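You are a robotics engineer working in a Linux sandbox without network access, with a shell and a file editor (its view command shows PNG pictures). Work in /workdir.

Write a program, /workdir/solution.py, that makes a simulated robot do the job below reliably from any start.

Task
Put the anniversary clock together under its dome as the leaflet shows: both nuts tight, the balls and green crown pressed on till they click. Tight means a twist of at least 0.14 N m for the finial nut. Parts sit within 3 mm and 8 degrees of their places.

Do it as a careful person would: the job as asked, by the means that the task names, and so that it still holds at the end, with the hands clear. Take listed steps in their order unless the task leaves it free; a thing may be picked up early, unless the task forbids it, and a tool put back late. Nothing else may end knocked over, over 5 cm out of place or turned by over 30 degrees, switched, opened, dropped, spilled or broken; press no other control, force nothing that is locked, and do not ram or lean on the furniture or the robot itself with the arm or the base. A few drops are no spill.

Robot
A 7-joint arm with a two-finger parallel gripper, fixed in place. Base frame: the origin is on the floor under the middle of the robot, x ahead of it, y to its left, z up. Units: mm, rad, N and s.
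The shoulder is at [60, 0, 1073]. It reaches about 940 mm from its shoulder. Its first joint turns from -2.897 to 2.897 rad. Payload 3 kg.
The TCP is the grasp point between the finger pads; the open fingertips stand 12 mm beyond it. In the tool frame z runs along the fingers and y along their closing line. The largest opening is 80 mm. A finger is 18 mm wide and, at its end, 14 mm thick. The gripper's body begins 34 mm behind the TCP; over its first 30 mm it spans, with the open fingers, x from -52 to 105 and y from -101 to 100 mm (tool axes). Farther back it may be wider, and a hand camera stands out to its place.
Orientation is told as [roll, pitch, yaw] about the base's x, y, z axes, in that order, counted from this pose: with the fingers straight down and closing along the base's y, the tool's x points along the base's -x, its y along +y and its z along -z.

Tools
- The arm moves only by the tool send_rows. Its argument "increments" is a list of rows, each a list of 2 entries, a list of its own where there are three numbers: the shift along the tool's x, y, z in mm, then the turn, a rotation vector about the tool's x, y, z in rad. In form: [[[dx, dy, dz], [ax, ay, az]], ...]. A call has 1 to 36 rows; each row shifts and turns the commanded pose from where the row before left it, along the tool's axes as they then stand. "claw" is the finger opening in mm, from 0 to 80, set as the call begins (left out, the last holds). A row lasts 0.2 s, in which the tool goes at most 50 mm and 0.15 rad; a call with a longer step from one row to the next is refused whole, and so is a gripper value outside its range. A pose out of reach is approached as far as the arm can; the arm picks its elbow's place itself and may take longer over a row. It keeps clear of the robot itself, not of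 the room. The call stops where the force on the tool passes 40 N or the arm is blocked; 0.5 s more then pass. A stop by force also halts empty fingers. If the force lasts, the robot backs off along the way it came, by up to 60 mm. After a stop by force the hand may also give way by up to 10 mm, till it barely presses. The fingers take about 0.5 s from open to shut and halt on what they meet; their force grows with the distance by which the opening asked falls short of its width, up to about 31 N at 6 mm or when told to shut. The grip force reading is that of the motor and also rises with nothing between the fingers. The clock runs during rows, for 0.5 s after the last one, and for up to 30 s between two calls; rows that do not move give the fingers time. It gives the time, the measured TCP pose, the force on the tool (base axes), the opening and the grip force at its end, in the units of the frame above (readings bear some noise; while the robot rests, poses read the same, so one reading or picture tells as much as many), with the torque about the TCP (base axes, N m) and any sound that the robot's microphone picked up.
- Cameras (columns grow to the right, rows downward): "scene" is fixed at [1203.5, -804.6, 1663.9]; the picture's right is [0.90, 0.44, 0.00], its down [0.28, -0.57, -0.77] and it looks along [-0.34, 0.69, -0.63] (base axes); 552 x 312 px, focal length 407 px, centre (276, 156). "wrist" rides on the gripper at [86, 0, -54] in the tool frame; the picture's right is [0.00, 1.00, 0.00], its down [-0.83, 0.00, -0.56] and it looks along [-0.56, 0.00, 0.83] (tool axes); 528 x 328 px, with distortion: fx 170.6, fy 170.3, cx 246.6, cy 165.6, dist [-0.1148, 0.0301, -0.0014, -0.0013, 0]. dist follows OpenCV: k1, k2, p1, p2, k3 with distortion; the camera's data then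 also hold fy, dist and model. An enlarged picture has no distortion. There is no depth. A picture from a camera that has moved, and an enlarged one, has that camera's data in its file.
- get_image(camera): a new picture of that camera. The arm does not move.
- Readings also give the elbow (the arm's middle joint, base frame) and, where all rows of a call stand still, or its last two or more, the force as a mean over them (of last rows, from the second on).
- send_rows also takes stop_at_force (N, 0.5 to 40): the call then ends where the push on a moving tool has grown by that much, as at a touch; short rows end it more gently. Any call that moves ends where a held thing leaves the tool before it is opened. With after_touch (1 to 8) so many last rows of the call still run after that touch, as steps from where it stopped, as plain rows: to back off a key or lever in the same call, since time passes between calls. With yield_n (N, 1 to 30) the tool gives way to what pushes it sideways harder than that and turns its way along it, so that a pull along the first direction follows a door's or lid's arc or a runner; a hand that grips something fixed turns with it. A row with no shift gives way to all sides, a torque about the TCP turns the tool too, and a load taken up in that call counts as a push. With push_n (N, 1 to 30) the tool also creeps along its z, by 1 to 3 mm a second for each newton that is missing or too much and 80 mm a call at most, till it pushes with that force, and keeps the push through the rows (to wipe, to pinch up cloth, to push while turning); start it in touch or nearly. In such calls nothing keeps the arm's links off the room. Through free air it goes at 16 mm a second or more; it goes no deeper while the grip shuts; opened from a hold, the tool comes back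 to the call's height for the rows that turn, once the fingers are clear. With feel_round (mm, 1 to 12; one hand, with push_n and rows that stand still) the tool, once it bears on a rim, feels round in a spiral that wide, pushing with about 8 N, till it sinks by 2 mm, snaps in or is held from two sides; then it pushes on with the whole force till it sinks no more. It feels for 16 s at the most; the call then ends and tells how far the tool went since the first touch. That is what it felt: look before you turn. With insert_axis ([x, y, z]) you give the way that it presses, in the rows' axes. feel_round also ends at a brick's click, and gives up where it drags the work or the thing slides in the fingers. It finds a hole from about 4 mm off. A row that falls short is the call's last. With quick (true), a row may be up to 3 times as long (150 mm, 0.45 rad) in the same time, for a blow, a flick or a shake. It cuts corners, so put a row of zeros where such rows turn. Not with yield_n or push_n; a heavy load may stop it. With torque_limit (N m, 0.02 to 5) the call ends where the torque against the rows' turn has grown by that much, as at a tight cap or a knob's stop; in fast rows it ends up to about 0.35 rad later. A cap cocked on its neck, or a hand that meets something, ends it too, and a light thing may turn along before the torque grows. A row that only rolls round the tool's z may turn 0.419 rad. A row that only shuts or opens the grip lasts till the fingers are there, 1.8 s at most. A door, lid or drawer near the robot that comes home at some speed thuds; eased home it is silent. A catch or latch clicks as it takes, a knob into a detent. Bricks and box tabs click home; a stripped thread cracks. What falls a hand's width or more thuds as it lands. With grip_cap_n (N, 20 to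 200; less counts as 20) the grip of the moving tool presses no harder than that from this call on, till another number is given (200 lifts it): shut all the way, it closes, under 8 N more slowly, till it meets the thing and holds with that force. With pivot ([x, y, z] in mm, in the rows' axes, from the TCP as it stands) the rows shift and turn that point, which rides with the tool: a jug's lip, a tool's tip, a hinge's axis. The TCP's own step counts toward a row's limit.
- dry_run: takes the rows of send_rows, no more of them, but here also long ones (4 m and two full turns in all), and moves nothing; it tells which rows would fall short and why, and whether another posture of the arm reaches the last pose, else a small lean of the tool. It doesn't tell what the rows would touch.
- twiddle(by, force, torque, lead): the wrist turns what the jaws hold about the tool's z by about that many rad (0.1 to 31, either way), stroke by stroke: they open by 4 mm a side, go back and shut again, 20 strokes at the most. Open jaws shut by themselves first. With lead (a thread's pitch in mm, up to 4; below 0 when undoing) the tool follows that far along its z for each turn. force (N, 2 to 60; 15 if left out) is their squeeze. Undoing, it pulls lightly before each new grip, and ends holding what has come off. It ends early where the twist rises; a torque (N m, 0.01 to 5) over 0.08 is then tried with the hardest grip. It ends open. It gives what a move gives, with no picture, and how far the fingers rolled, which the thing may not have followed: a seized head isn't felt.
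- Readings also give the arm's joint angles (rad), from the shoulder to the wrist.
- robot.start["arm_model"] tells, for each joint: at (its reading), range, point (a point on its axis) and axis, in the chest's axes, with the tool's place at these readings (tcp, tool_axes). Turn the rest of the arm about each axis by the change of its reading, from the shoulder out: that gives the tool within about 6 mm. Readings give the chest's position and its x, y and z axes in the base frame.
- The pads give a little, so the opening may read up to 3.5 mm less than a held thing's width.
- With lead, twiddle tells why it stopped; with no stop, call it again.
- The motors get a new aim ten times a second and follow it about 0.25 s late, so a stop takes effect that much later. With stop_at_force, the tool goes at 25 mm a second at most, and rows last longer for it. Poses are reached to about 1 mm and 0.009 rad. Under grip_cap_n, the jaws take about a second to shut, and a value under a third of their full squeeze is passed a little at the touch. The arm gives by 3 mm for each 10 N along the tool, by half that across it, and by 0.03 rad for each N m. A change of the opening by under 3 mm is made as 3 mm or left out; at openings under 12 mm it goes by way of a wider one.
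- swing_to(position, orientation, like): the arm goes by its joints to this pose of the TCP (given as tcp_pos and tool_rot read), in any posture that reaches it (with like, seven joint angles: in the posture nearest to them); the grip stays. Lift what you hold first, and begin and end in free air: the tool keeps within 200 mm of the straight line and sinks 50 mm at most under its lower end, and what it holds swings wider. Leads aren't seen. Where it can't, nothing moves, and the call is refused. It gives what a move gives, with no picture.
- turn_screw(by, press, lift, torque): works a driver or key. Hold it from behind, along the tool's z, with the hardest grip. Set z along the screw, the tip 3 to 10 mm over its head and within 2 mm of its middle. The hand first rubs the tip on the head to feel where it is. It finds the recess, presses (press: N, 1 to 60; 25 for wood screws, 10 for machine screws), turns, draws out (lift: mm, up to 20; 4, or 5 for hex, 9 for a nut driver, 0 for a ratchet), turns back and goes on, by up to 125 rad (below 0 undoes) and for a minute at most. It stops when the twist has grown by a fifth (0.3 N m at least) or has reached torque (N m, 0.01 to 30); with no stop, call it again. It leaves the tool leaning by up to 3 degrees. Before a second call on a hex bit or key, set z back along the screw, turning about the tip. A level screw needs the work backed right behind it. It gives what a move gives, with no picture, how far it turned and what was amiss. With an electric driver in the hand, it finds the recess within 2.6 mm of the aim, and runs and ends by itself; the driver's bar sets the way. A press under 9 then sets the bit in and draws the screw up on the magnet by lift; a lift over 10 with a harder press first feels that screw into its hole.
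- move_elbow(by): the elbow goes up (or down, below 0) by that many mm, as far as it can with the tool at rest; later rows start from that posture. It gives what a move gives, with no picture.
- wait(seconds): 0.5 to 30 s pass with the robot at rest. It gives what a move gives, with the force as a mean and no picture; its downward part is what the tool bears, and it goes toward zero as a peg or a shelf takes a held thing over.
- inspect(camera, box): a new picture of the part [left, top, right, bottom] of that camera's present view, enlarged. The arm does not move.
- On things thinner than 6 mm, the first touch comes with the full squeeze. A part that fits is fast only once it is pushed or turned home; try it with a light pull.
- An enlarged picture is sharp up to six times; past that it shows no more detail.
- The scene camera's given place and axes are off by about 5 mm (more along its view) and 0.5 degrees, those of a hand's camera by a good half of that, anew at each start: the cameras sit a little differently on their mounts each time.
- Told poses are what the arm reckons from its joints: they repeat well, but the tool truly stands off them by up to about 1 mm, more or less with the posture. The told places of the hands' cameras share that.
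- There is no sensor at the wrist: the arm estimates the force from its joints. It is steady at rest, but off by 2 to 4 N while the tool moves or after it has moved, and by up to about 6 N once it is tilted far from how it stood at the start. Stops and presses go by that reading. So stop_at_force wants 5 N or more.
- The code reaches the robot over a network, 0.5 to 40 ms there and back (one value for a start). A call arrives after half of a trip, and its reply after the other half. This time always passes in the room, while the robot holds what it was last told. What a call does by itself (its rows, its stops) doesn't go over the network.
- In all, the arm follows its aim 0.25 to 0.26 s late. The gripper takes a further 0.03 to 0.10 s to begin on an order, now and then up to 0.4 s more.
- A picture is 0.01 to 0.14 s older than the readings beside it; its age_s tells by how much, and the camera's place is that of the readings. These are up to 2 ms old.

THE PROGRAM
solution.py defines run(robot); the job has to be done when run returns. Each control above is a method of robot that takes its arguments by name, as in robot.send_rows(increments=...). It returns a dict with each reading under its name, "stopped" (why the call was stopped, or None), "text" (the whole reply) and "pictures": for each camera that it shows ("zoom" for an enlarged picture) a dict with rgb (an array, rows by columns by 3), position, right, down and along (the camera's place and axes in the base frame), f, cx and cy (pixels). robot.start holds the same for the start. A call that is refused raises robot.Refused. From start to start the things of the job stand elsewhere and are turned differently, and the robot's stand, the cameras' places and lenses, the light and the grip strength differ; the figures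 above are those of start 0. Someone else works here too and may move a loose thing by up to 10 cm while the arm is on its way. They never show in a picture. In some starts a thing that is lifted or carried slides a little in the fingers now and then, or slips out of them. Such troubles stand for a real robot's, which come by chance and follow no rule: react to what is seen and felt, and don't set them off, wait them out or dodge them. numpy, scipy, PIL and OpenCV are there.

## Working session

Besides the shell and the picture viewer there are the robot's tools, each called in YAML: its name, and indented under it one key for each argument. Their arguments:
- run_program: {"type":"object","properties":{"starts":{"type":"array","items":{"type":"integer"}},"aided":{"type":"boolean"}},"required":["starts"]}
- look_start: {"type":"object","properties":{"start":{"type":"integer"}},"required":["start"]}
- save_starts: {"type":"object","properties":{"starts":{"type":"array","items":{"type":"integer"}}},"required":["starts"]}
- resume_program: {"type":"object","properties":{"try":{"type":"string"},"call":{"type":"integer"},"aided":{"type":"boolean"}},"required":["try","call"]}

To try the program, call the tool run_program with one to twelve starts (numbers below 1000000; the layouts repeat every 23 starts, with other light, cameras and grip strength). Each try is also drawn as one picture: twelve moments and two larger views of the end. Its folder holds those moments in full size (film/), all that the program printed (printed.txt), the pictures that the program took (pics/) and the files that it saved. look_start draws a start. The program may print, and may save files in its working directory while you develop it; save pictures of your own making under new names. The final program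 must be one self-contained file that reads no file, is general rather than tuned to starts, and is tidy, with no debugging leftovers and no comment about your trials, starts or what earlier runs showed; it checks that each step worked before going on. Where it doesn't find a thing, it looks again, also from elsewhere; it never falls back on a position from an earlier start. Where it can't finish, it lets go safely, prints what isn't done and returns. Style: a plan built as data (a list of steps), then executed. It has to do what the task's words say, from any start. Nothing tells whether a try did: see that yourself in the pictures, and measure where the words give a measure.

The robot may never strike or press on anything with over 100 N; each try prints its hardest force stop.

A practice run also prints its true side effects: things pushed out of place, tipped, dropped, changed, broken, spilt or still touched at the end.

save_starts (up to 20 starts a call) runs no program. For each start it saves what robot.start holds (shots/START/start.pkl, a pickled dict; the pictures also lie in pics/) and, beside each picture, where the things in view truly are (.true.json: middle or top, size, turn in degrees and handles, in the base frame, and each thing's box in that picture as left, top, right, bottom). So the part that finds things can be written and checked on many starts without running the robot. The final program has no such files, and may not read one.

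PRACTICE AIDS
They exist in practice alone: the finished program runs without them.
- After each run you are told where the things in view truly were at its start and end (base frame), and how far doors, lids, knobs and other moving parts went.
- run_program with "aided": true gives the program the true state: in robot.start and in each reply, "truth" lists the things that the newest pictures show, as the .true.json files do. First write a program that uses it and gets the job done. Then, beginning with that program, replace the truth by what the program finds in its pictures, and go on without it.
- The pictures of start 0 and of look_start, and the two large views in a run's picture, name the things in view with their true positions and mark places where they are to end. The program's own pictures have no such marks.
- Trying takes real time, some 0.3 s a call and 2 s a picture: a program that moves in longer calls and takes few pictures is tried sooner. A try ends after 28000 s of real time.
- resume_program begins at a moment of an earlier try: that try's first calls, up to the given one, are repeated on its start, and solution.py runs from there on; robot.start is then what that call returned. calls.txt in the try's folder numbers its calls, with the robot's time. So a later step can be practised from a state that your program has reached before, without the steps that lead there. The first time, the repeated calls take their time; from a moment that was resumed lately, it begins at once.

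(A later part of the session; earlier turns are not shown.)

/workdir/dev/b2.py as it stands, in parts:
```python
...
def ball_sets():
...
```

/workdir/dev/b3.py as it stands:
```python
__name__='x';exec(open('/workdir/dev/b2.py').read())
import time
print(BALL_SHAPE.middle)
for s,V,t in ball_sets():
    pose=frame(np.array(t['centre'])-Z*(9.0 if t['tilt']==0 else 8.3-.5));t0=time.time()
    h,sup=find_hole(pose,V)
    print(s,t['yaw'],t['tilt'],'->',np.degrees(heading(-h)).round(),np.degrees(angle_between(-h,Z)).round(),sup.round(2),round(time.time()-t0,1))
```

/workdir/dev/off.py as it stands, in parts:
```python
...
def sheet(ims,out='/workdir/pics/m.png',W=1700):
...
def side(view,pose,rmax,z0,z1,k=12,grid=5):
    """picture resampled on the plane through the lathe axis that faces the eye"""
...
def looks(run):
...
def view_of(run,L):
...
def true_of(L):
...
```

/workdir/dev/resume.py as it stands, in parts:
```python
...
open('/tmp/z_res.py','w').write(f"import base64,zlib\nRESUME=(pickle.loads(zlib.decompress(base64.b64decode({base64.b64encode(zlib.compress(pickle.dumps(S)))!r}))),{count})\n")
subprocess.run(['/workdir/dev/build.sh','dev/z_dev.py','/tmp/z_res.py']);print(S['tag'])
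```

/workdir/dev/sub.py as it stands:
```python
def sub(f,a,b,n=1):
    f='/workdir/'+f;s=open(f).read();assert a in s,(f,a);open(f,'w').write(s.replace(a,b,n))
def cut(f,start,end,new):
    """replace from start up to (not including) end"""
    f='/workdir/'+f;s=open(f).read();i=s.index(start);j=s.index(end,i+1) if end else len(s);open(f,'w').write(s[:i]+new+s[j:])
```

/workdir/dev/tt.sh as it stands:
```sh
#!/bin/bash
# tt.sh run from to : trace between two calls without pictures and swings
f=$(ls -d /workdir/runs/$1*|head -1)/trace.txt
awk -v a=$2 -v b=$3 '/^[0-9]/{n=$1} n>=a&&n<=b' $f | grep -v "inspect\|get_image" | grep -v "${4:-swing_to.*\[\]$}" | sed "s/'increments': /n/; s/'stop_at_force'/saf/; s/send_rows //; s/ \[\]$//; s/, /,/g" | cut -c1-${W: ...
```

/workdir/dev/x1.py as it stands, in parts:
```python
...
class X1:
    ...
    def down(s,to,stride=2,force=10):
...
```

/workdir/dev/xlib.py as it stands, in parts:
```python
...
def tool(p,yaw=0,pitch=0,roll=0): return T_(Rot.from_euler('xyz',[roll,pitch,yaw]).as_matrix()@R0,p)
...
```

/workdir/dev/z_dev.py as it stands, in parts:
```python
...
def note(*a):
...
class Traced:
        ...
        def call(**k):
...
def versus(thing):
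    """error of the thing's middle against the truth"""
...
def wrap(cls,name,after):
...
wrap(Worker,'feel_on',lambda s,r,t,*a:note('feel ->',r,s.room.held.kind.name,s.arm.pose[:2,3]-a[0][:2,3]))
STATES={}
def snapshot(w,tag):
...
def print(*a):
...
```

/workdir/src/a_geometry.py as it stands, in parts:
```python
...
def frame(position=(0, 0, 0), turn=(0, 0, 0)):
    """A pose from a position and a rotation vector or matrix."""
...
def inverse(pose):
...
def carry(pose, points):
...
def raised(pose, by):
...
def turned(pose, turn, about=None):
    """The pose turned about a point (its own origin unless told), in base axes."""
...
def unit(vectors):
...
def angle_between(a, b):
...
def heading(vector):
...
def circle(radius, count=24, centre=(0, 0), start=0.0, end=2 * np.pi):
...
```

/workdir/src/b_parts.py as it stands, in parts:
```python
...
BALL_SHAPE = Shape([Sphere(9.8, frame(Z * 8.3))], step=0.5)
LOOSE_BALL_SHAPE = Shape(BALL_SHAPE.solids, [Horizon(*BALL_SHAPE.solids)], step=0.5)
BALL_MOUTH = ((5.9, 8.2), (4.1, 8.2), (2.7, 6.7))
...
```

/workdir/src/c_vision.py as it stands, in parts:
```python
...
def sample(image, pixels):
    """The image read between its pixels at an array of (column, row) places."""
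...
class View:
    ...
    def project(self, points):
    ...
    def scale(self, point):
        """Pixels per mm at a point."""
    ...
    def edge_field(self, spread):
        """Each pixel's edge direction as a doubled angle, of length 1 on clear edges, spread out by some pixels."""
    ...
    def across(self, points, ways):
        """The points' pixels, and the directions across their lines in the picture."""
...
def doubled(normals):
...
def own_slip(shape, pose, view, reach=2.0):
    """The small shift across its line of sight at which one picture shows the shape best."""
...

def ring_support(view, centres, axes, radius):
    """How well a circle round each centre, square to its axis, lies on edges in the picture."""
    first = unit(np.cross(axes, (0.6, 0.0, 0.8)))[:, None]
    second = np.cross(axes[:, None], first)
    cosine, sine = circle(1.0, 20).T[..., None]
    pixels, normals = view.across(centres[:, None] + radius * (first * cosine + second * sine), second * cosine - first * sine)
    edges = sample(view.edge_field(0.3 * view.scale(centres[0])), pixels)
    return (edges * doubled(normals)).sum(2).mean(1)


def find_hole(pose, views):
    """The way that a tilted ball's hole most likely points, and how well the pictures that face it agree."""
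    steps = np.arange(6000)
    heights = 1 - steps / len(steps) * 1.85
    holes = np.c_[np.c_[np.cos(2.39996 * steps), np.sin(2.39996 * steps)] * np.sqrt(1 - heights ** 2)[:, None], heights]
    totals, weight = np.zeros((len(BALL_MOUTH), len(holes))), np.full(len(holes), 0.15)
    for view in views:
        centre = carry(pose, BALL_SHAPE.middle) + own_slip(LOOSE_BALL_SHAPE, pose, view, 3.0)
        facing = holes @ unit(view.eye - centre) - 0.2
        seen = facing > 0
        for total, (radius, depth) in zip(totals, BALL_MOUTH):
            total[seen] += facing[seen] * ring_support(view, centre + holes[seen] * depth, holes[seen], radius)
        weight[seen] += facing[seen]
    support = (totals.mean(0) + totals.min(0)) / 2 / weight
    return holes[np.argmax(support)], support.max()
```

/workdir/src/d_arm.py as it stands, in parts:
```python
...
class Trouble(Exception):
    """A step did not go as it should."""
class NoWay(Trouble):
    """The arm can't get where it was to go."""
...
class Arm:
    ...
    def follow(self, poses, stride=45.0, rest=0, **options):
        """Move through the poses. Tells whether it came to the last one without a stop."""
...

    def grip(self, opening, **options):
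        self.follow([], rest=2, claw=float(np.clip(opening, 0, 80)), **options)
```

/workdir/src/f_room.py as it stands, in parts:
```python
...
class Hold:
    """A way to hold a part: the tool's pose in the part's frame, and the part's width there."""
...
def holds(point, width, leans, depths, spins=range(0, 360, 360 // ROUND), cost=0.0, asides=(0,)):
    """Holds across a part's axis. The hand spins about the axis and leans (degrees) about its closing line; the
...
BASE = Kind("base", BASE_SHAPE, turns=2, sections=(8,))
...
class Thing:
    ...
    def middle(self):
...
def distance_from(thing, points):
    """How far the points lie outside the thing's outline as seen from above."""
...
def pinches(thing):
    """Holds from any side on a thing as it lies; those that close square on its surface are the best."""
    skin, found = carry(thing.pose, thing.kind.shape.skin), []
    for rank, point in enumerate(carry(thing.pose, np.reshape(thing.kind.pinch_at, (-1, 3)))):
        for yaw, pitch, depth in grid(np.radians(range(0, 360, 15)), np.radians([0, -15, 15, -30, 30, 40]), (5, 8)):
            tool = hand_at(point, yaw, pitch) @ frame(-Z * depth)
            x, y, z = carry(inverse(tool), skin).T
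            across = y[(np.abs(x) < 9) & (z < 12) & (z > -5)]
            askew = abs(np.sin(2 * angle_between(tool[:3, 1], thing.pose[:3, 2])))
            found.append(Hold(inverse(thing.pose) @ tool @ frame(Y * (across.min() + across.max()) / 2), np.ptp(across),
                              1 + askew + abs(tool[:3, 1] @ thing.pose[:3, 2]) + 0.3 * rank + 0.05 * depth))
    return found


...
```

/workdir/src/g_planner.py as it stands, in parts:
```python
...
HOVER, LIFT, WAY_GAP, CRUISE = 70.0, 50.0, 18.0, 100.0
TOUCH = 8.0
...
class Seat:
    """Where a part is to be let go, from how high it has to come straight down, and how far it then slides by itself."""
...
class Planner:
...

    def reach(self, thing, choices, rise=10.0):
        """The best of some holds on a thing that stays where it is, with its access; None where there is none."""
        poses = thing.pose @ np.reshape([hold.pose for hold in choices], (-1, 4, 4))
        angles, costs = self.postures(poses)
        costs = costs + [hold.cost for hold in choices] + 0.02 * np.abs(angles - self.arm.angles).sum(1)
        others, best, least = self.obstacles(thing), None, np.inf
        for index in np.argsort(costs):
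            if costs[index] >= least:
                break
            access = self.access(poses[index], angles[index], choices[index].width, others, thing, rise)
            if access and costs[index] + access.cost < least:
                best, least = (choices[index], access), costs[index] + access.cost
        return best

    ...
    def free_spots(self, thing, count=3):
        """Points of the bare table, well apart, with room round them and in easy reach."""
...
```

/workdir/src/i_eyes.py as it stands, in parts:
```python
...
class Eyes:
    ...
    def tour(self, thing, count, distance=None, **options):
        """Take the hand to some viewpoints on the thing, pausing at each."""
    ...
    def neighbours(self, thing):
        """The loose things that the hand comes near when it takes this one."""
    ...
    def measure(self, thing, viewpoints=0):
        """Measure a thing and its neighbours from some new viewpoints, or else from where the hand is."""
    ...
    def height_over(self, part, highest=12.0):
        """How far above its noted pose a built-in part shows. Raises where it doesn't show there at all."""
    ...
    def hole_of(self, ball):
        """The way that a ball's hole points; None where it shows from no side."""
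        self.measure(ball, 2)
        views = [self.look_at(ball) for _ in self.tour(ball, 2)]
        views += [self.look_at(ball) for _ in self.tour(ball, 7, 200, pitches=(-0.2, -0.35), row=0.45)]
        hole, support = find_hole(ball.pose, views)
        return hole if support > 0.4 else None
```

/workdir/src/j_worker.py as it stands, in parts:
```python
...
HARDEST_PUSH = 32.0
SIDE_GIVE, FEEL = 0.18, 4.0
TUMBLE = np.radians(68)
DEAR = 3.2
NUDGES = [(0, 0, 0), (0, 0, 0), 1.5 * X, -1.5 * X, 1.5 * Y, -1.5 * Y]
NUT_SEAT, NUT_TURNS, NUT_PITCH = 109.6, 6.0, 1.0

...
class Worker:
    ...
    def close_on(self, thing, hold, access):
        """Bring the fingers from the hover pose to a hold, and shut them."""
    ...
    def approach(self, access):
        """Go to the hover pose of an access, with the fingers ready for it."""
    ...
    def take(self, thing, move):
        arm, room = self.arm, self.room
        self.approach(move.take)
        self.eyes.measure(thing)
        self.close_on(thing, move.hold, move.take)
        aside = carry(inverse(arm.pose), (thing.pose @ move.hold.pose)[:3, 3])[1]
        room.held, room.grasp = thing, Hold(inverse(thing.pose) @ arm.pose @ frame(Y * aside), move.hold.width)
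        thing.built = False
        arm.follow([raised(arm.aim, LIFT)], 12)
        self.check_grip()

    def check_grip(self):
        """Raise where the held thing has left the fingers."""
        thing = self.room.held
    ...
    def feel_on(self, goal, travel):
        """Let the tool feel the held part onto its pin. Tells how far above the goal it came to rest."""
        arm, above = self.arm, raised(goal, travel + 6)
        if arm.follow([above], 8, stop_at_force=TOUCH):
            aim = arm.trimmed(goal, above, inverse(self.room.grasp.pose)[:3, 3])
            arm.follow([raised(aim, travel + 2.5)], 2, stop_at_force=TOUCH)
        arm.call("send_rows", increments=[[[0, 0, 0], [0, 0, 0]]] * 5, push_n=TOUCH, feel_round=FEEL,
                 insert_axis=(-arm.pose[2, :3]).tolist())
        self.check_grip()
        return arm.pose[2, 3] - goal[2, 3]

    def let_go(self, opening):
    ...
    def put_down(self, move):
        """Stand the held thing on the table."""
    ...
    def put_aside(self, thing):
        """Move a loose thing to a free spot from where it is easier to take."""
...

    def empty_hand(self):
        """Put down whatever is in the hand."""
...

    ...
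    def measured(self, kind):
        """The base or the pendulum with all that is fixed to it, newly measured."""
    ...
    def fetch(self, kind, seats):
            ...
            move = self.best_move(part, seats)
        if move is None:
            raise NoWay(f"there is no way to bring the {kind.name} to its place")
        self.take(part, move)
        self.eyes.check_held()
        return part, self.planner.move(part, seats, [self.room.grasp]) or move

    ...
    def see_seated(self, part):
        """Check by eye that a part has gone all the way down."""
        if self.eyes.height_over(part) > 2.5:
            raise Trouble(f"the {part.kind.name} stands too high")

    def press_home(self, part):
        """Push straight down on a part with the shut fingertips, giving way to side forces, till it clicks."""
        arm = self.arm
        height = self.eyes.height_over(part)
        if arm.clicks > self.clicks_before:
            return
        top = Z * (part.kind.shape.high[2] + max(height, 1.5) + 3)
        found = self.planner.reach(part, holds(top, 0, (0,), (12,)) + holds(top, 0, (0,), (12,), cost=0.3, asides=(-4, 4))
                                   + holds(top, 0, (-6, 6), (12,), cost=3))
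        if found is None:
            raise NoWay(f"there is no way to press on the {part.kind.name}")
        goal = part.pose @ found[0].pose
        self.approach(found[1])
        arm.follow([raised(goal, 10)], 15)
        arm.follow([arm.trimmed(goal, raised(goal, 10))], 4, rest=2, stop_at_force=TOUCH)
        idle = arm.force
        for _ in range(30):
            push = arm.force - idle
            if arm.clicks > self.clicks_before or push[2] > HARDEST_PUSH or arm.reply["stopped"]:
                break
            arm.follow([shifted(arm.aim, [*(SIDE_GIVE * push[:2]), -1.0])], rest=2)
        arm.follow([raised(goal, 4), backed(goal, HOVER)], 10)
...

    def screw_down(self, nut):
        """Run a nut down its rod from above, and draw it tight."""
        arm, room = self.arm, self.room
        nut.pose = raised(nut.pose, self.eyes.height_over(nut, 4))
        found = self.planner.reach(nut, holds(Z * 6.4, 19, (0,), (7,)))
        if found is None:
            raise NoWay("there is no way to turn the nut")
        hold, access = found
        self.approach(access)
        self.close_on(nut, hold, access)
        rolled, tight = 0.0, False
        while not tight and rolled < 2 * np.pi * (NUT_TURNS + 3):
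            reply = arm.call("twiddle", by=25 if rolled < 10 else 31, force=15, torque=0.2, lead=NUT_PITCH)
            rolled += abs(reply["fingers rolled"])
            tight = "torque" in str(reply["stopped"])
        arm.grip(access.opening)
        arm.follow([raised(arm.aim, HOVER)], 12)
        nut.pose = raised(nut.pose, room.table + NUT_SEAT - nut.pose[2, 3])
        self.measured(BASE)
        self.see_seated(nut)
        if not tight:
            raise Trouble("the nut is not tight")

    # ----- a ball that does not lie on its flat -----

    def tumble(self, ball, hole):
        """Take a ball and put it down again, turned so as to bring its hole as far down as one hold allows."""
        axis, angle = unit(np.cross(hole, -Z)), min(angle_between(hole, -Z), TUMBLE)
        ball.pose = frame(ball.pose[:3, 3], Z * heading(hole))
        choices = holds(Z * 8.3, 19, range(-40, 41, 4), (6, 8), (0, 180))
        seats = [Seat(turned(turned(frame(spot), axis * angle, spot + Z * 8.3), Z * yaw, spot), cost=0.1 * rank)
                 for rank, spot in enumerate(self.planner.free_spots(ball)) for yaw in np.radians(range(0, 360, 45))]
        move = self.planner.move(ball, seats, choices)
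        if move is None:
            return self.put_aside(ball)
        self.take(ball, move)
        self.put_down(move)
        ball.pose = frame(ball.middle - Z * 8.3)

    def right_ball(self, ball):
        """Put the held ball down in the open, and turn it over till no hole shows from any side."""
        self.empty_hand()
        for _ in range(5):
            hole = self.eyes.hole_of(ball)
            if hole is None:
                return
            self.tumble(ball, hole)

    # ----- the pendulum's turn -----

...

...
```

run_program:
  starts: [2,7,15]
  aided: true

```text
start 2: the program ran to its end; ended at 579 s after 403 calls; force stops 0; side effects: none; picture: runs/036_start2/film.png
truly, at the start (base frame, mm): clock base middle [642.0, 225.0, 801.0], turned -50.0 degrees; pendulum middle [540.0, 51.0, 769.0], turned 175.0 degrees; pillar foot middle [406.0, 385.0, 746.0], turned -61.0 degrees; clock pillar middle [467.0, 414.0, 771.0], turned -80.0 degrees; pillar foot middle [587.0, 421.0, 746.0], turned 67.0 degrees; clock pillar middle [346.0, 235.0, 782.0], turned -72.0 degrees; clock platform middle [424.0, 134.0, 747.0], turned 96.0 degrees; clock movement middle [752.0, 313.0, 781.0], turned -49.0 degrees; glass dome middle [859.0, 107.0, 860.0], turned -106.0 degrees; pendulum ball middle [569.0, 474.0, 749.0], turned -126.0 degrees; pendulum ball middle [449.0, 541.0, 749.0], turned 79.0 degrees; pendulum ball middle [187.0, 367.0, 750.0], turned 106.0 degrees; pendulum ball middle [378.0, 522.0, 749.0], turned -117.0 degrees; finial nut middle [758.0, -80.0, 749.0], turned -110.0 degrees; finial nut middle [764.0, 15.0, 749.0], turned 43.0 degrees; clock crown middle [545.0, 369.0, 748.0], turned 91.0 degrees
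truly, at the end (base frame, mm): clock base middle [642.0, 225.0, 801.0], turned -50.0 degrees; pendulum middle [540.0, 51.0, 769.0], turned 175.0 degrees; pillar foot middle [406.0, 385.0, 746.0], turned -61.0 degrees; clock pillar middle [467.0, 414.0, 771.0], turned -80.0 degrees; pillar foot middle [587.0, 421.0, 746.0], turned 67.0 degrees; clock pillar middle [346.0, 235.0, 782.0], turned -72.0 degrees; clock platform middle [424.0, 134.0, 747.0], turned 96.0 degrees; clock movement middle [752.0, 313.0, 781.0], turned -49.0 degrees; glass dome middle [859.0, 107.0, 860.0], turned -106.0 degrees; pendulum ball middle [449.0, 541.0, 749.0], turned 79.0 degrees; pendulum ball middle [211.0, 492.0, 750.0], turned 122.0 degrees; pendulum ball middle [378.0, 522.0, 749.0], turned -117.0 degrees; finial nut middle [758.0, -80.0, 749.0], turned -110.0 degrees; finial nut middle [764.0, 15.0, 749.0], turned 43.0 degrees; clock crown middle [545.0, 369.0, 748.0], turned 91.0 degrees; clock parts board middle [341.0, 291.0, 749.0], turned -40.0 degrees
0 62 96 ERR [-0.8, -0.0, 0.1] tilt 0/53 yaw 0/106.0
1 111 145 ERR [-1.0, -0.0, 0.1] tilt 0/53 yaw -15/100.0
2 158 192 ERR [-1.0, 0.6, 0.1] tilt 0/53 yaw 30/106.0
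3 207 241 ERR [-0.9, 0.3, 0.1] tilt 0/53 yaw 135/107.0
4 256 290 ERR [-0.9, -0.2, 0.1] tilt 0/53 yaw -60/114.0
5 305 339 ERR [-1.1, -0.5, 0.1] tilt 0/53 yaw 105/114.0
6 354 388 ERR [-1.1, -0.2, 0.1] tilt 0/53 yaw 120/120.0

start 7: the program ran to its end; ended at 631 s after 435 calls; force stops 0; side effects: none; picture: runs/036_start7/film.png
truly, at the start (base frame, mm): clock base middle [491.0, 624.0, 801.0], turned -138.0 degrees; pendulum middle [377.0, 516.0, 769.0], turned -127.0 degrees; pillar foot middle [315.0, 799.0, 746.0], turned 104.0 degrees; clock pillar middle [324.0, 628.0, 771.0], turned 18.0 degrees; pillar foot middle [367.0, 689.0, 746.0], turned 120.0 degrees; clock pillar middle [338.0, 354.0, 771.0], turned 65.0 degrees; clock platform middle [609.0, 190.0, 747.0], turned -120.0 degrees; clock movement middle [651.0, 537.0, 781.0], turned -83.0 degrees; glass dome middle [724.0, 426.0, 860.0], turned -130.0 degrees; pendulum ball middle [241.0, 736.0, 749.0], turned 143.0 degrees; pendulum ball middle [146.0, 553.0, 749.0], turned 147.0 degrees; pendulum ball middle [207.0, 763.0, 749.0], turned -119.0 degrees; pendulum ball middle [8.0, 756.0, 749.0], turned 41.0 degrees; finial nut middle [542.0, 484.0, 749.0], turned -36.0 degrees; finial nut middle [326.0, 439.0, 749.0], turned -151.0 degrees; clock crown middle [245.0, 534.0, 748.0], turned -80.0 degrees
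truly, at the end (base frame, mm): clock base middle [491.0, 624.0, 801.0], turned -138.0 degrees; pendulum middle [377.0, 516.0, 769.0], turned -127.0 degrees; pillar foot middle [315.0, 799.0, 746.0], turned 104.0 degrees; clock pillar middle [324.0, 628.0, 771.0], turned 18.0 degrees; pillar foot middle [367.0, 689.0, 746.0], turned 120.0 degrees; clock pillar middle [338.0, 354.0, 771.0], turned 65.0 degrees; clock platform middle [609.0, 190.0, 747.0], turned -120.0 degrees; clock movement middle [651.0, 537.0, 781.0], turned -83.0 degrees; glass dome middle [724.0, 426.0, 860.0], turned -130.0 degrees; pendulum ball middle [687.0, 39.0, 749.0], turned 89.0 degrees; pendulum ball middle [146.0, 553.0, 749.0], turned 147.0 degrees; pendulum ball middle [207.0, 763.0, 749.0], turned -119.0 degrees; pendulum ball middle [8.0, 756.0, 749.0], turned 41.0 degrees; finial nut middle [542.0, 484.0, 749.0], turned -36.0 degrees; finial nut middle [326.0, 439.0, 749.0], turned -151.0 degrees; clock crown middle [245.0, 534.0, 748.0], turned -80.0 degrees
0 68 107 ERR [-0.6, -0.0, -0.8] tilt 0/155 yaw -30/112.0
1 120 159 ERR [-0.8, -0.4, -0.7] tilt 0/155 yaw 15/113.0
2 175 211 ERR [-1.5, 0.1, -0.8] tilt 0/155 yaw -75/107.0
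3 224 263 ERR [-1.0, -0.9, -0.7] tilt 0/155 yaw -60/110.0
4 279 315 ERR [-0.6, -0.8, -0.8] tilt 0/155 yaw -90/102.0
5 328 367 ERR [-1.3, -0.3, -0.7] tilt 0/155 yaw 120/98.0
6 380 419 ERR [-0.7, -0.8, -0.7] tilt 0/155 yaw 30/96.0

start 15: the program ran to its end; ended at 719 s after 490 calls; force stops 1, the hardest at 40 N; side effects: none; picture: runs/036_start15/film.png
truly, at the start (base frame, mm): clock base middle [540.0, 250.0, 801.0], turned -90.0 degrees; pendulum middle [353.0, 567.0, 769.0], turned -179.0 degrees; pillar foot middle [558.0, 674.0, 746.0], turned -18.0 degrees; clock pillar middle [552.0, 557.0, 771.0], turned -96.0 degrees; pillar foot middle [477.0, 736.0, 746.0], turned 92.0 degrees; clock pillar middle [549.0, 360.0, 771.0], turned -97.0 degrees; clock platform middle [659.0, 101.0, 747.0], turned -85.0 degrees; clock movement middle [474.0, -53.0, 781.0], turned -27.0 degrees; glass dome middle [534.0, -198.0, 860.0], turned -46.0 degrees; pendulum ball middle [424.0, 701.0, 749.0], turned -138.0 degrees; pendulum ball middle [552.0, 471.0, 749.0], turned -107.0 degrees; pendulum ball middle [565.0, 602.0, 749.0], turned 146.0 degrees; pendulum ball middle [495.0, 430.0, 760.0], turned 33.0 degrees; finial nut middle [392.0, 226.0, 749.0], turned -36.0 degrees; finial nut middle [354.0, 128.0, 749.0], turned 8.0 degrees; clock crown middle [611.0, 556.0, 748.0], turned 86.0 degrees
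truly, at the end (base frame, mm): clock base middle [540.0, 250.0, 801.0], turned -90.0 degrees; pendulum middle [353.0, 567.0, 769.0], turned -179.0 degrees; pillar foot middle [558.0, 674.0, 746.0], turned -18.0 degrees; clock pillar middle [552.0, 557.0, 771.0], turned -96.0 degrees; pillar foot middle [477.0, 736.0, 746.0], turned 92.0 degrees; clock pillar middle [549.0, 360.0, 771.0], turned -97.0 degrees; clock platform middle [659.0, 101.0, 747.0], turned -85.0 degrees; clock movement middle [474.0, -53.0, 781.0], turned -27.0 degrees; glass dome middle [534.0, -198.0, 860.0], turned -46.0 degrees; pendulum ball middle [403.0, -338.0, 750.0], turned -167.0 degrees; pendulum ball middle [552.0, 471.0, 749.0], turned -107.0 degrees; pendulum ball middle [565.0, 602.0, 749.0], turned 146.0 degrees; pendulum ball middle [495.0, 430.0, 760.0], turned 33.0 degrees; finial nut middle [392.0, 226.0, 749.0], turned -36.0 degrees; finial nut middle [354.0, 128.0, 749.0], turned 8.0 degrees; clock crown middle [611.0, 556.0, 748.0], turned 86.0 degrees
0 82 125 ERR [0.2, 0.6, 1.0] tilt 0/155 yaw 75/-66.0
1 140 183 ERR [0.4, 1.5, 1.0] tilt 0/155 yaw 30/-61.0
2 198 241 ERR [0.1, 1.3, 1.0] tilt 0/155 yaw 60/-55.0
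3 256 299 ERR [0.1, 1.0, 1.0] tilt 0/155 yaw 45/-62.0
4 314 357 ERR [0.3, 0.7, 1.0] tilt 0/155 yaw -135/-56.0
5 372 415 ERR [0.4, 0.9, 1.0] tilt 0/155 yaw 165/-57.0
6 432 472 ERR [2.2, 0.8, -0.4] tilt 0/123 yaw 0/-100.0
```

```bash
cd /workdir; grep "# move" runs/036_start15/trace.txt | cut -c1-170; grep -n "40 N\|stopped" runs/036_start15/trace.txt | cut -c1-330; W=200 dev/tt.sh 036_start15 415 440 xxx
```

```text
   # move ball 0.6s ('cost', 0.42, 'slide', 0.0, 'open', 33, 33, 'take z', [0.09, 0.15, -0.98], 'put z', [-0.12, 0.12, -0.98], 'in tool', [-1.4, 0.0, 13.2])
   # move ball 0.0s None
   # move ball 0.8s ('cost', 0.15, 'slide', 0.0, 'open', 33, 33, 'take z', [-0.11, 0.13, -0.98], 'put z', [-0.12, 0.12, -0.98], 'in tool', [1.4, 0.0, 13.2])
   # move ball 0.0s None
   # move ball 0.8s ('cost', 0.16, 'slide', 0.0, 'open', 33, 33, 'take z', [-0.11, 0.13, -0.98], 'put z', [-0.12, 0.12, -0.98], 'in tool', [1.4, -0.0, 13.2])
   # move ball 0.0s None
   # move ball 0.7s ('cost', 0.15, 'slide', 0.0, 'open', 33, 33, 'take z', [-0.14, 0.11, -0.98], 'put z', [-0.12, 0.12, -0.98], 'in tool', [-1.4, -0.0, 13.2])
   # move ball 0.0s None
   # move ball 0.9s ('cost', 0.15, 'slide', 0.0, 'open', 33, 33, 'take z', [-0.11, 0.13, -0.98], 'put z', [-0.12, 0.12, -0.98], 'in tool', [1.4, 0.0, 13.2])
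   # move ball 0.0s None
   # move ball 0.7s ('cost', 0.14, 'slide', 0.0, 'open', 33, 33, 'take z', [-0.12, 0.12, -0.98], 'put z', [-0.12, 0.12, -0.98], 'in tool', [1.4, -0.0, 13.2])
   # move ball 0.1s ('cost', 1.11, 'slide', 0.0, 'open', 33, 33, 'take z', [0.53, -0.01, -0.85], 'put z', [-0.41, 0.42, -0.81], 'in tool', [4.4, 0.0, 15.0])
   # move ball 0.1s ('cost', 1.15, 'slide', 0.0, 'open', 33, 33, 'take z', [0.64, -0.01, -0.77], 'put z', [-0.31, 0.35, -0.88], 'in tool', [-5.3, 0.0, 14.4])
169:138 send_rows {'increments': 7, 'stop_at_force': 8.0} -> 184.5 [405.8, -335.1, 753.8] [-0.002, -0.175, 2.356] F[0.7, 0.5, 2.2] w17.6 ["stopped in row 7: the force on the tool changed by as much as was asked; the commanded pose now lies on the row's line, as far along as the tool got"]
299:255 send_rows {'increments': 2, 'claw': 33.0} -> 356.1 [405.2, -335.6, 754.0] [-0.003, 0.176, -0.782] F[0.3, -0.9, 0.2] w32.6 ['stopped in row 1: the force on the tool passed its limit at 40 N (the readings are from after the stop); the commanded pose is now the measured one']
361:312 send_rows {'increments': 7, 'stop_at_force': 8.0} -> 442.5 [405.5, -335.4, 753.8] [0.0, -0.173, 2.351] F[0.2, 0.4, 2.4] w17.6 ["stopped in row 7: the force on the tool changed by as much as was asked; the commanded pose now lies on the row's line, as far along as the tool got"]
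425:370 send_rows {'increments': 7, 'stop_at_force': 8.0} -> 529.3 [405.5, -335.6, 753.7] [0.0, -0.174, 2.353] F[-0.3, -0.9, 2.8] w17.6 ["stopped in row 7: the force on the tool changed by as much as was asked; the commanded pose now lies on the row's line, as far along as the tool got"]
491:430 send_rows {'increments': 7, 'stop_at_force': 8.0} -> 618.0 [408.9, -339.8, 757.5] [0.012, 0.626, -0.789] F[1.0, 0.1, 1.5] w18.3 ["stopped in row 7: the force on the tool changed by as much as was asked; the commanded pose now lies on the row's line, as far along as the tool got"]
544:479 send_rows {'increments': 7, 'stop_at_force': 8.0} -> 698.4 [400.3, -336.5, 755.1] [-0.002, 0.696, 3.121] F[1.1, -0.4, 2.4] w33.4 ["stopped in row 7: the force on the tool changed by as much as was asked; the commanded pose now lies on the row's line, as far along as the tool got"]
553:488 send_rows {'increments': 7, 'stop_at_force': 8.0} -> 716.5 [408.1, -338.8, 756.7] [-0.023, -0.489, 2.356] F[1.8, 0.5, 0.9] w18.0 ["stopped in row 7: the force on the tool changed by as much as was asked; the commanded pose now lies on the row's line, as far along as the tool got"]
   # move ball 0.1s ('cost',1.11,'slide',0.0,'open',33,33,'take z',[0.53,-0.01,-0.85],'put z',[-0.41,0.42,-0.81],'in tool',[4.4,0.0,15.0])
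416 {n2,'claw': 33.0} -> 596.5 [337.6,-268.6,782.5] [0.002,-0.202,-0.77] F[0.7,-1.4,1.9] w32.8
417 swing_to {} -> 600.4 [362.8,-334.1,815.3] [0.002,-0.559,-0.014] F[0.6,0.8,-0.1] w32.8
   # update ball 1 True [0.75] [402.27,-334.07,741.06] ERR [-1.7,0.9,1.1] tilt 0/155 yaw -1/-57.0
   # update dome 1 True [0.78] [540.32,-195.37,739.66] ERR [6.3,2.6,-0.2] tilt 0/0 yaw 0/-46.0
420 {n3} -> 601.6 [384.7,-333.8,777.1] [0.004,-0.559,-0.016] F[0.9,-0.9,1.8] w32.8
421 {n7,saf: 8.0} -> 603.5 [398.2,-333.5,756.2] [0.004,-0.559,-0.016] F[1.1,-1.0,-0.5] w32.8
422 {n2,'claw': 0.0} -> 604.6 [398.0,-333.7,756.5] [0.004,-0.559,-0.016] F[0.7,-0.8,0.5] w18.5
423 {n5} -> 606.1 [397.6,-334.5,806.5] [0.003,-0.557,-0.016] F[1.8,-0.7,-1.9] w18.5
424 swing_to {} -> 608.4 [430.0,-366.1,884.6] [0.0,-0.56,-0.012] F[0.6,-1.8,-0.3] w18.5
425 swing_to {} -> 610.4 [501.1,-336.6,885.0] [0.506,-0.145,-0.307] F[2.7,-1.6,-0.3] w18.5
426 swing_to {} -> 612.5 [436.0,-365.9,884.6] [0.011,0.628,-0.79] F[1.7,-0.6,-1.1] w18.5
427 swing_to {} -> 613.6 [409.0,-339.1,794.5] [0.01,0.625,-0.789] F[1.2,-0.8,0.1] w18.5
428 {n4,saf: 8.0} -> 615.4 [408.5,-339.1,762.5] [0.012,0.627,-0.789] F[1.3,-0.5,0.3] w18.5
429 {n1,saf: 8.0} -> 616.1 [408.4,-339.0,762.1] [0.012,0.628,-0.789] F[1.0,-0.5,0.3] w18.5
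430 {n7,saf: 8.0} -> 618.0 [408.9,-339.8,757.5] [0.012,0.626,-0.789] F[1.0,0.1,1.5] w18.3 ["stopped in row 7: the force on the tool changed by as much as was asked; the commanded pose now lies on the 
   # lower -> 3.09 ERR [-2.7,2.9,1.1] tilt 0/123 yaw -1/-100.0
431 {n2,'claw': 33.0} -> 619.1 [408.7,-338.9,757.7] [0.012,0.626,-0.789] F[1.8,-0.6,-0.4] w33.2
432 {n6} -> 620.9 [437.4,-368.8,815.0] [0.012,0.626,-0.789] F[0.4,0.8,-1.8] w33.2
433 swing_to {} -> 622.1 [437.7,-369.0,904.9] [0.012,0.623,-0.787] F[2.0,0.1,-0.9] w33.2
434 swing_to {} -> 625.6 [392.8,-347.9,905.0] [0.001,-0.298,0.797] F[2.3,0.1,0.1] w33.2
435 swing_to {} -> 626.6 [392.3,-347.8,834.3] [0.003,-0.3,0.796] F[1.4,0.4,0.4] w33.2
437 swing_to {} -> 628.0 [392.6,-348.1,979.7] [0.003,-0.299,0.798] F[0.9,-0.7,-2.0] w33.2
438 swing_to {} -> 632.9 [380.8,-360.4,979.8] [0.0,0.302,-2.342] F[1.1,-0.8,-0.1] w33.2
439 swing_to {} -> 634.1 [381.8,-359.8,829.4] [-0.002,0.3,-2.346] F[2.7,-1.5,1.5] w33.2
   # update ball 2 True [0.63,0.63] [406.22,-337.17,739.56] ERR [2.2,0.8,-0.4] tilt 0/123 yaw 0/-100.0
```

```bash
cd /workdir && cat > dev/b4.py <<'E'
exec(open('/workdir/dev/off.py').read())
def hole_sets(run):
    cur=[]
    for L in looks(run)+[dict(why='')]:
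        if L['why'] in('hole_of','<listcomp>') and L['kind']=='ball': cur.append(L)
        elif cur:
            if len(cur)>4: yield cur[0]['prior'],[view_of(run,l) for l in cur],true_of(cur[0])
            cur=[]
def crop(v,c,n=150):
    r=13*v.scale(c);return sample(v.rgb,np.stack(np.meshgrid(np.linspace(r,-r,n),np.linspace(r,-r,n)),-1)+v.project(c))
if __name__=='__main__':
    ims=[]
    for run,idx in(('036_start2',(0,1,2,3)),('036_start15',(0,6)),('036_start7',(0,))):
        for i,(pose,V,t) in enumerate(hole_sets(run)):
            h,s=find_hole(pose,V);c=carry(pose,Z*8.3)
            print(run,t['tilt'],round(np.degrees(angle_between(h,-Z))),round(np.degrees(heading(h))),round(s,2),len(V),[(int(np.degrees(heading(v.eye-c))),int(90-np.degrees(angle_between(v.eye-c,Z)))) for v in V] if i in idx else '')
            if i in idx: ims+=[crop(v,c) for v in V]+[np.zeros((150,150,3),np.uint8)]*(9-len(V))
    sheet(ims,W=1350)
E
OMP_NUM_THREADS=1 python3 dev/b4.py
```

```text
036_start2 53 54 -178 0.33 9 [(-108, 60), (71, 60), (72, 19), (-17, 19), (-77, 19), (-167, 19), (42, 19), (102, 19), (-107, 19)]
036_start2 53 55 179 0.33 9 [(71, 60), (-108, 60), (-17, 19), (-107, 19), (72, 18), (-167, 19), (-47, 19), (42, 19), (102, 19)]
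036_start2 53 54 -178 0.33 9 [(-108, 60), (71, 60), (72, 19), (-17, 19), (-77, 18), (-167, 19), (42, 19), (102, 18), (-107, 19)]
036_start2 53 54 -178 0.35 9 [(-107, 60), (71, 60), (72, 19), (-17, 19), (-77, 19), (-167, 19), (42, 19), (102, 19), (-107, 18)]
036_start2 53 55 -169 0.33 9 
036_start2 53 55 -169 0.33 9 
036_start2 53 56 -164 0.32 9 
036_start15 155 155 127 0.52 9 [(-134, 44), (42, 79), (-134, 19), (-74, 19), (165, 19), (-44, 10), (-164, 19), (-104, 18), (135, 19)]
036_start15 155 154 135 0.49 9 
036_start15 155 154 135 0.52 9 
036_start15 155 155 127 0.49 9 
036_start15 155 154 135 0.53 9 
036_start15 155 154 135 0.52 9 
036_start15 123 122 -31 0.53 9 [(-134, 44), (45, 79), (-134, 19), (-74, 19), (165, 19), (-44, 19), (-164, 19), (135, 19), (-104, 19)]
036_start7 155 156 172 0.49 9 [(2, 60), (-176, 60), (-176, 19), (-86, 19), (123, 19), (3, 19), (-116, 19), (-26, 19), (93, 19)]
036_start7 155 156 172 0.53 9 
036_start7 155 154 167 0.49 9 
036_start7 155 156 172 0.5 9 
036_start7 155 155 160 0.52 9 
036_start7 155 155 160 0.49 9 
036_start7 155 156 152 0.49 9 
```

View /workdir/pics/m.png

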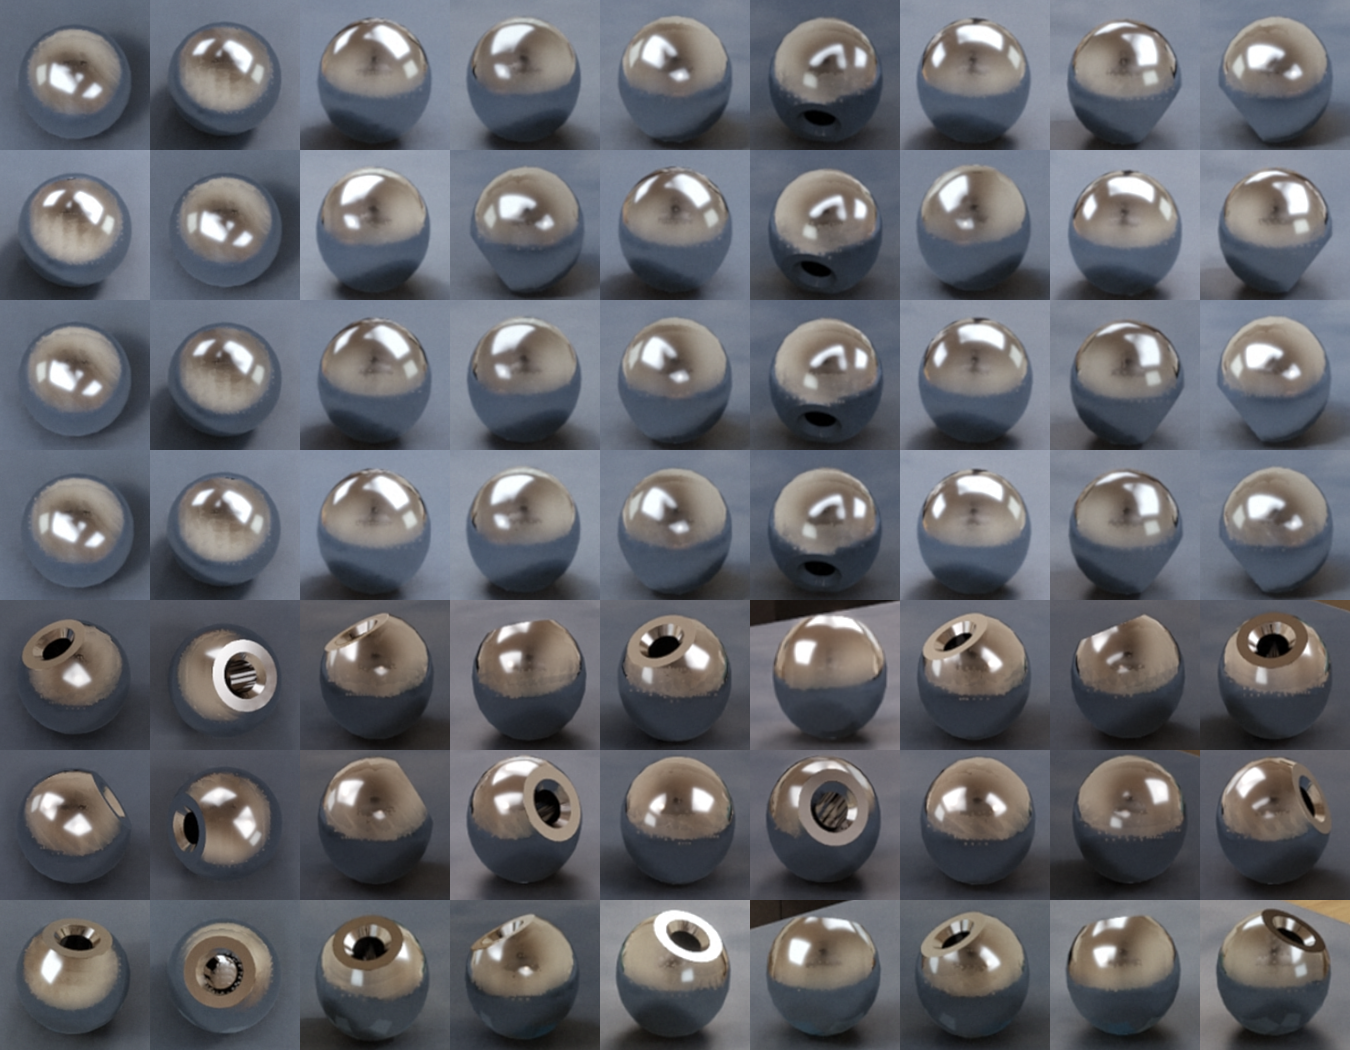

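```bash
cd /workdir && cat > /tmp/q.py <<'E'
__name__='x';exec(open('/workdir/dev/b4.py').read())
import inspect
src=open('/workdir/src/c_vision.py').read();src=src[src.index('def find_hole'):].replace('return holes[np.argmax(support)], support.max()','return holes,support')
exec(src)
for run in('036_start2','036_start15','036_start7'):
    for pose,V,t in list(hole_sets(run))[::2]:
        H,S=find_hole(pose,V);h=H[S.argmax()];far=H@h<0.6
        print(t['tilt'],S.max().round(2),S[far].max().round(2),round(np.degrees(angle_between(H[far][S[far].argmax()],-Z))),end=' | ')
E
OMP_NUM_THREADS=1 python3 /tmp/q.py
```

```text
53 0.33 0.26 141 | 53 0.33 0.27 137 | 53 0.33 0.27 137 | 53 0.32 0.27 139 | 155 0.52 0.23 139 | 155 0.52 0.22 132 | 155 0.53 0.23 132 | 123 0.53 0.25 140 | 155 0.49 0.25 137 | 155 0.49 0.26 137 | 155 0.52 0.26 137 | 155 0.49 0.25 137 | 
```

```bash
cd /workdir && cat > /tmp/e.py <<'E'
import sys;sys.path.insert(0,'/workdir/dev')
from sub import *
cut('src/c_vision.py','def ring_support',None,'''def rings_round(centres, axes, radius):
    """The points and directions of a circle round each centre, square to its axis."""
    first = unit(np.cross(axes, (0.6, 0.0, 0.8)))[:, None]
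    second = np.cross(axes[:, None], first)
    cosine, sine = circle(1.0, 20).T[..., None]
    return centres[:, None] + radius * (first * cosine + second * sine), second * cosine - first * sine


def hole_signs(view, centre, holes):
    """For each way that a ball's hole may point: how well each circle of its mouth lies on edges, and how dark it is."""
    edges, light = view.edge_field(0.3 * view.scale(centre)), view.softened(1.0)
    signs = []
    for radius, depth in BALL_MOUTH:
        pixels, normals = view.across(*rings_round(centre + holes * depth, holes, radius))
        signs.append((sample(edges, pixels) * doubled(normals)).sum(2).mean(1))
    flat, bore = (sample(light, view.project(rings_round(centre + holes * depth, holes, radius)[0]))[..., 0]
                  for radius, depth in ((5.0, 8.2), (1.5, 7.0)))
    return np.array(signs + [np.clip(np.percentile(flat, 25, axis=1) - np.median(bore, axis=1), -0.3, 0.8)])


def find_hole(pose, views):
    """The way that a tilted ball's hole most likely points, and how well the pictures that face it agree."""
    steps = np.arange(6000)
    heights = 1 - steps / len(steps) * 1.85
    holes = np.c_[np.c_[np.cos(2.39996 * steps), np.sin(2.39996 * steps)] * np.sqrt(1 - heights ** 2)[:, None], heights]
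    signs, weight = np.zeros((len(BALL_MOUTH) + 1, len(holes))), np.full(len(holes), 0.15)
    for view in views:
        centre = carry(pose, BALL_SHAPE.middle) + own_slip(LOOSE_BALL_SHAPE, pose, view, 3.0)
        facing = holes @ unit(view.eye - centre) - 0.2
        seen = facing > 0
        signs[:, seen] += facing[seen] * hole_signs(view, centre, holes[seen])
        weight[seen] += facing[seen]
    support = (signs[:-1].mean(0) + signs[:-1].min(0) + signs[-1]) / 2 / weight
    return holes[np.argmax(support)], support.max()
''')
E
python3 /tmp/e.py; OMP_NUM_THREADS=1 python3 /tmp/q.py; OMP_NUM_THREADS=1 python3 dev/b3.py
```

```text
53 0.62 0.25 171 | 53 0.61 0.26 171 | 53 0.62 0.26 171 | 53 0.59 0.26 171 | 155 0.89 0.18 137 | 155 0.89 0.18 141 | 155 0.9 0.19 141 | 123 0.86 0.3 164 | 155 0.73 0.22 50 | 155 0.74 0.24 50 | 155 0.72 0.25 51 | 155 0.73 0.21 51 | [0.  0.  8.3]
48 -126.0 0 -> -160.0 176.0 0.24 0.3
48 -117.0 0 -> 163.0 170.0 0.26 0.3
48 106.0 53 -> -105.0 142.0 0.23 0.2
53 143.0 155 -> 20.0 155.0 0.75 0.3
53 -119.0 0 -> -75.0 177.0 0.27 0.3
61 -138.0 155 -> -121.0 157.0 0.66 0.3
61 146.0 81 -> 103.0 173.0 0.22 0.3
```

```bash
cd /workdir && cat > /tmp/e.py <<'E'
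import sys;sys.path.insert(0,'/workdir/dev')
from sub import *
J='src/j_worker.py'
cut(J,'    def tumble(',"    # ----- the pendulum's turn",'''    def tumble(self, ball, hole):
        """Take a ball and put it down again, turned so as to bring its hole as far down as one hold allows."""
        axis, tilt = unit(np.cross(hole, -Z)), angle_between(hole, -Z)
        ball.pose = frame([*ball.middle[:2], self.room.table + BALL_SHAPE.solids[0].radius - 8.3], Z * heading(hole))
        seats = [Seat(turned(turned(frame(spot + Z * 1.5), axis * min(tilt, most), spot + Z * 9.8), Z * yaw, spot), cost=cost)
                 for most, cost in TUMBLES for spot in self.planner.free_spots(ball) for yaw in np.radians(range(0, 360, 45))]
        move = self.planner.move(ball, seats, holds(Z * 8.3, 19, range(-39, 40, 3), (8,), (0, 180)))
        if move is None:
            return self.put_aside(ball)
        self.take(ball, move)
        self.put_down(move)
        ball.pose = frame([*ball.middle[:2], self.room.table])

    def right_ball(self, ball):
        """Put the held ball down in the open, and turn it over till its hole shows from no side."""
        self.empty_hand()
        for _ in range(5):
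            hole = self.eyes.hole_of(ball)
            if hole is None:
                return
            self.tumble(ball, hole)

''')
sub(J,'TUMBLE = np.radians(68)','TUMBLES = ((np.radians(66), 0), (np.radians(50), 3))')
sub('src/i_eyes.py','self.tour(ball, 7, 200','self.tour(ball, 8, 200')
sub('src/i_eyes.py','support > 0.4 else','support > 0.36 else')
sub(J,'''        self.check_grip()
        return arm.pose[2, 3] - goal[2, 3]

    def feel_on''','''        reached = arm.pose[2, 3]
        if reached - arm.aim[2, 3] > 1:
            arm.follow([raised(arm.aim, reached - arm.aim[2, 3])])
        self.check_grip()
        return reached - goal[2, 3]

    def feel_on''')
# blockers and askew pinches
sub('src/f_room.py','''            askew = abs(np.sin(2 * angle_between(tool[:3, 1], thing.pose[:3, 2])))
            found.append(Hold(inverse(thing.pose) @ tool @ frame(Y * (across.min() + across.max()) / 2), np.ptp(across),
                              1 + askew + abs(tool[:3, 1] @ thing.pose[:3, 2]) + 0.3 * rank + 0.05 * depth))
''','''            askew = abs(np.sin(2 * angle_between(tool[:3, 1], thing.pose[:3, 2])))
            if askew < 0.6:
                found.append(Hold(inverse(thing.pose) @ tool @ frame(Y * (across.min() + across.max()) / 2), np.ptp(across),
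                                  1 + 2 * askew + 2 * abs(tool[:3, 1] @ thing.pose[:3, 2]) + 0.3 * rank + 0.05 * depth))
''')
sub('src/f_room.py','''"""Holds from any side on a thing as it lies; those that close square on its surface are the best."""''','''"""Holds from any side on a thing as it lies, closing about square on its surface."""''')
sub(J,'''        if move is None:
            raise NoWay(f"there is no way to bring the {kind.name} to its place")
''','''        if move is None:
            self.clear_round(part)
            raise NoWay(f"there was no way to bring the {kind.name} to its place")
''')
sub(J,'''    def empty_hand(self):''','''    def clear_round(self, part):
        """Move aside the nearest loose part that may keep the hand from this one."""
        others = [other for other in self.eyes.neighbours(part) if other.kind.holds]
        for other in sorted(others, key=lambda other: distance_from(other, [part.middle])[0] - 0.5 * other.kind.shape.high[2]):
            self.eyes.measure(other, 2)
            if self.put_aside(other):
                return

    def empty_hand(self):''')
cut(J,'    def screw_down(',"    # ----- a ball that",'''    def screw_down(self, nut):
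        """Run a nut down its rod from above, and draw it tight."""
        arm, room = self.arm, self.room
        nut.pose = raised(nut.pose, self.eyes.height_over(nut, 4, -8))
        found = self.planner.reach(nut, holds(Z * 6.4, 19, (0,), (7,)))
        if found is None:
            raise NoWay("there is no way to turn the nut")
        hold, access = found
        self.approach(access)
        self.close_on(nut, hold, access)
        rolled, tight = 0.0, False
        while not tight and rolled < NUT_ROLL + 25:
            reply = arm.call("twiddle", by=25 if rolled < 10 else 31, force=15, torque=NUT_TWIST, lead=NUT_PITCH)
            rolled += max(abs(reply["fingers rolled"]), 3)
            tight = "torque" in str(reply["stopped"]) and rolled > NUT_ROLL - 4
        if not tight:
            arm.call("twiddle", by=1.5, force=FIRM_SQUEEZE, torque=NUT_TWIST, lead=NUT_PITCH)
        arm.grip(access.opening)
        arm.follow([raised(arm.aim, HOVER)], 12)
        nut.pose = raised(nut.pose, room.table + NUT_SEAT - nut.pose[2, 3])
        self.measured(BASE)
        if self.eyes.height_over(nut) > 2.5:
            raise Trouble("the nut did not run down")

''')
sub(J,'NUT_SEAT, NUT_TURNS, NUT_PITCH = 109.6, 6.0, 1.0','NUT_SEAT, NUT_ROLL, NUT_PITCH = 109.6, 12 * np.pi, 1.0\nNUT_TWIST, FIRM_SQUEEZE = 0.2, 24.0')
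sub(J,'self.eyes.height_over(nut, 4, -8)','self.eyes.height_over(nut, 8)')
sub(J,'''        if self.eyes.height_over(part) > 2.5:
            raise Trouble(f"the {part.kind.name} stands too high")
''','''        height = self.eyes.height_over(part)
        if height > 2.5:
            self.ease_down(part, height)
            raise Trouble(f"the {part.kind.name} stood too high")

    def ease_down(self, part, height):
        """Take hold of a part that hangs on its pin or rod, and feel it further down."""
        hanging = replace(part, pose=raised(part.pose, height))
        self.room.things[self.room.things.index(part)] = hanging
        found = self.planner.reach(hanging, part.kind.holds)
        self.room.things[self.room.things.index(hanging)] = part
        if found is not None:
            hold, access = found
            self.approach(access)
            self.close_on(hanging, hold, access)
            self.arm.feel()
            self.let_go(access.opening)
''')
sub(J,'''        arm.call("send_rows", increments=[[[0, 0, 0], [0, 0, 0]]] * 5, push_n=TOUCH, feel_round=FEEL,
                 insert_axis=(-arm.pose[2, :3]).tolist())
''','        arm.feel()\n')
sub(J,'SIDE_GIVE, FEEL = 0.18, 4.0','SIDE_GIVE = 0.18')
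sub('src/d_arm.py','''    def grip(self''','''    def feel(self):
        """Push lightly straight down, feeling round till what is held sinks as far as it goes."""
        self.call("send_rows", increments=[[[0, 0, 0], [0, 0, 0]]] * 5, push_n=8, feel_round=4,
                  insert_axis=(-self.pose[2, :3]).tolist())

    def grip(self''')
sub('src/g_planner.py','''    def reach(self, thing, choices, rise=10.0):
        """The best of some holds on a thing that stays where it is, with its access; None where there is none."""
        poses = thing.pose''','''    def reach(self, thing, choices, rise=10.0):
        """The best of some holds on a thing that stays where it is, with its access; None where there is none."""
        poses = thing.pose''')
cut(J,'        hanging = replace(part','    def press_home','''        seated, part.pose = part.pose, raised(part.pose, height)
        try:
            found = self.planner.reach(part, part.kind.holds)
            if found is not None:
                hold, access = found
                self.approach(access)
                self.close_on(part, hold, access)
                self.arm.feel()
                self.let_go(access.opening)
        finally:
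            part.pose = seated

''')
sub('dev/z_dev.py',"STATES={}","wrap(Eyes,'hole_of',lambda s,r,t,b:note('hole',r,versus(b)))\nSTATES={}")
E
python3 /tmp/e.py; dev/build.sh dev/z_dev.py
```

```text
(no output)
```

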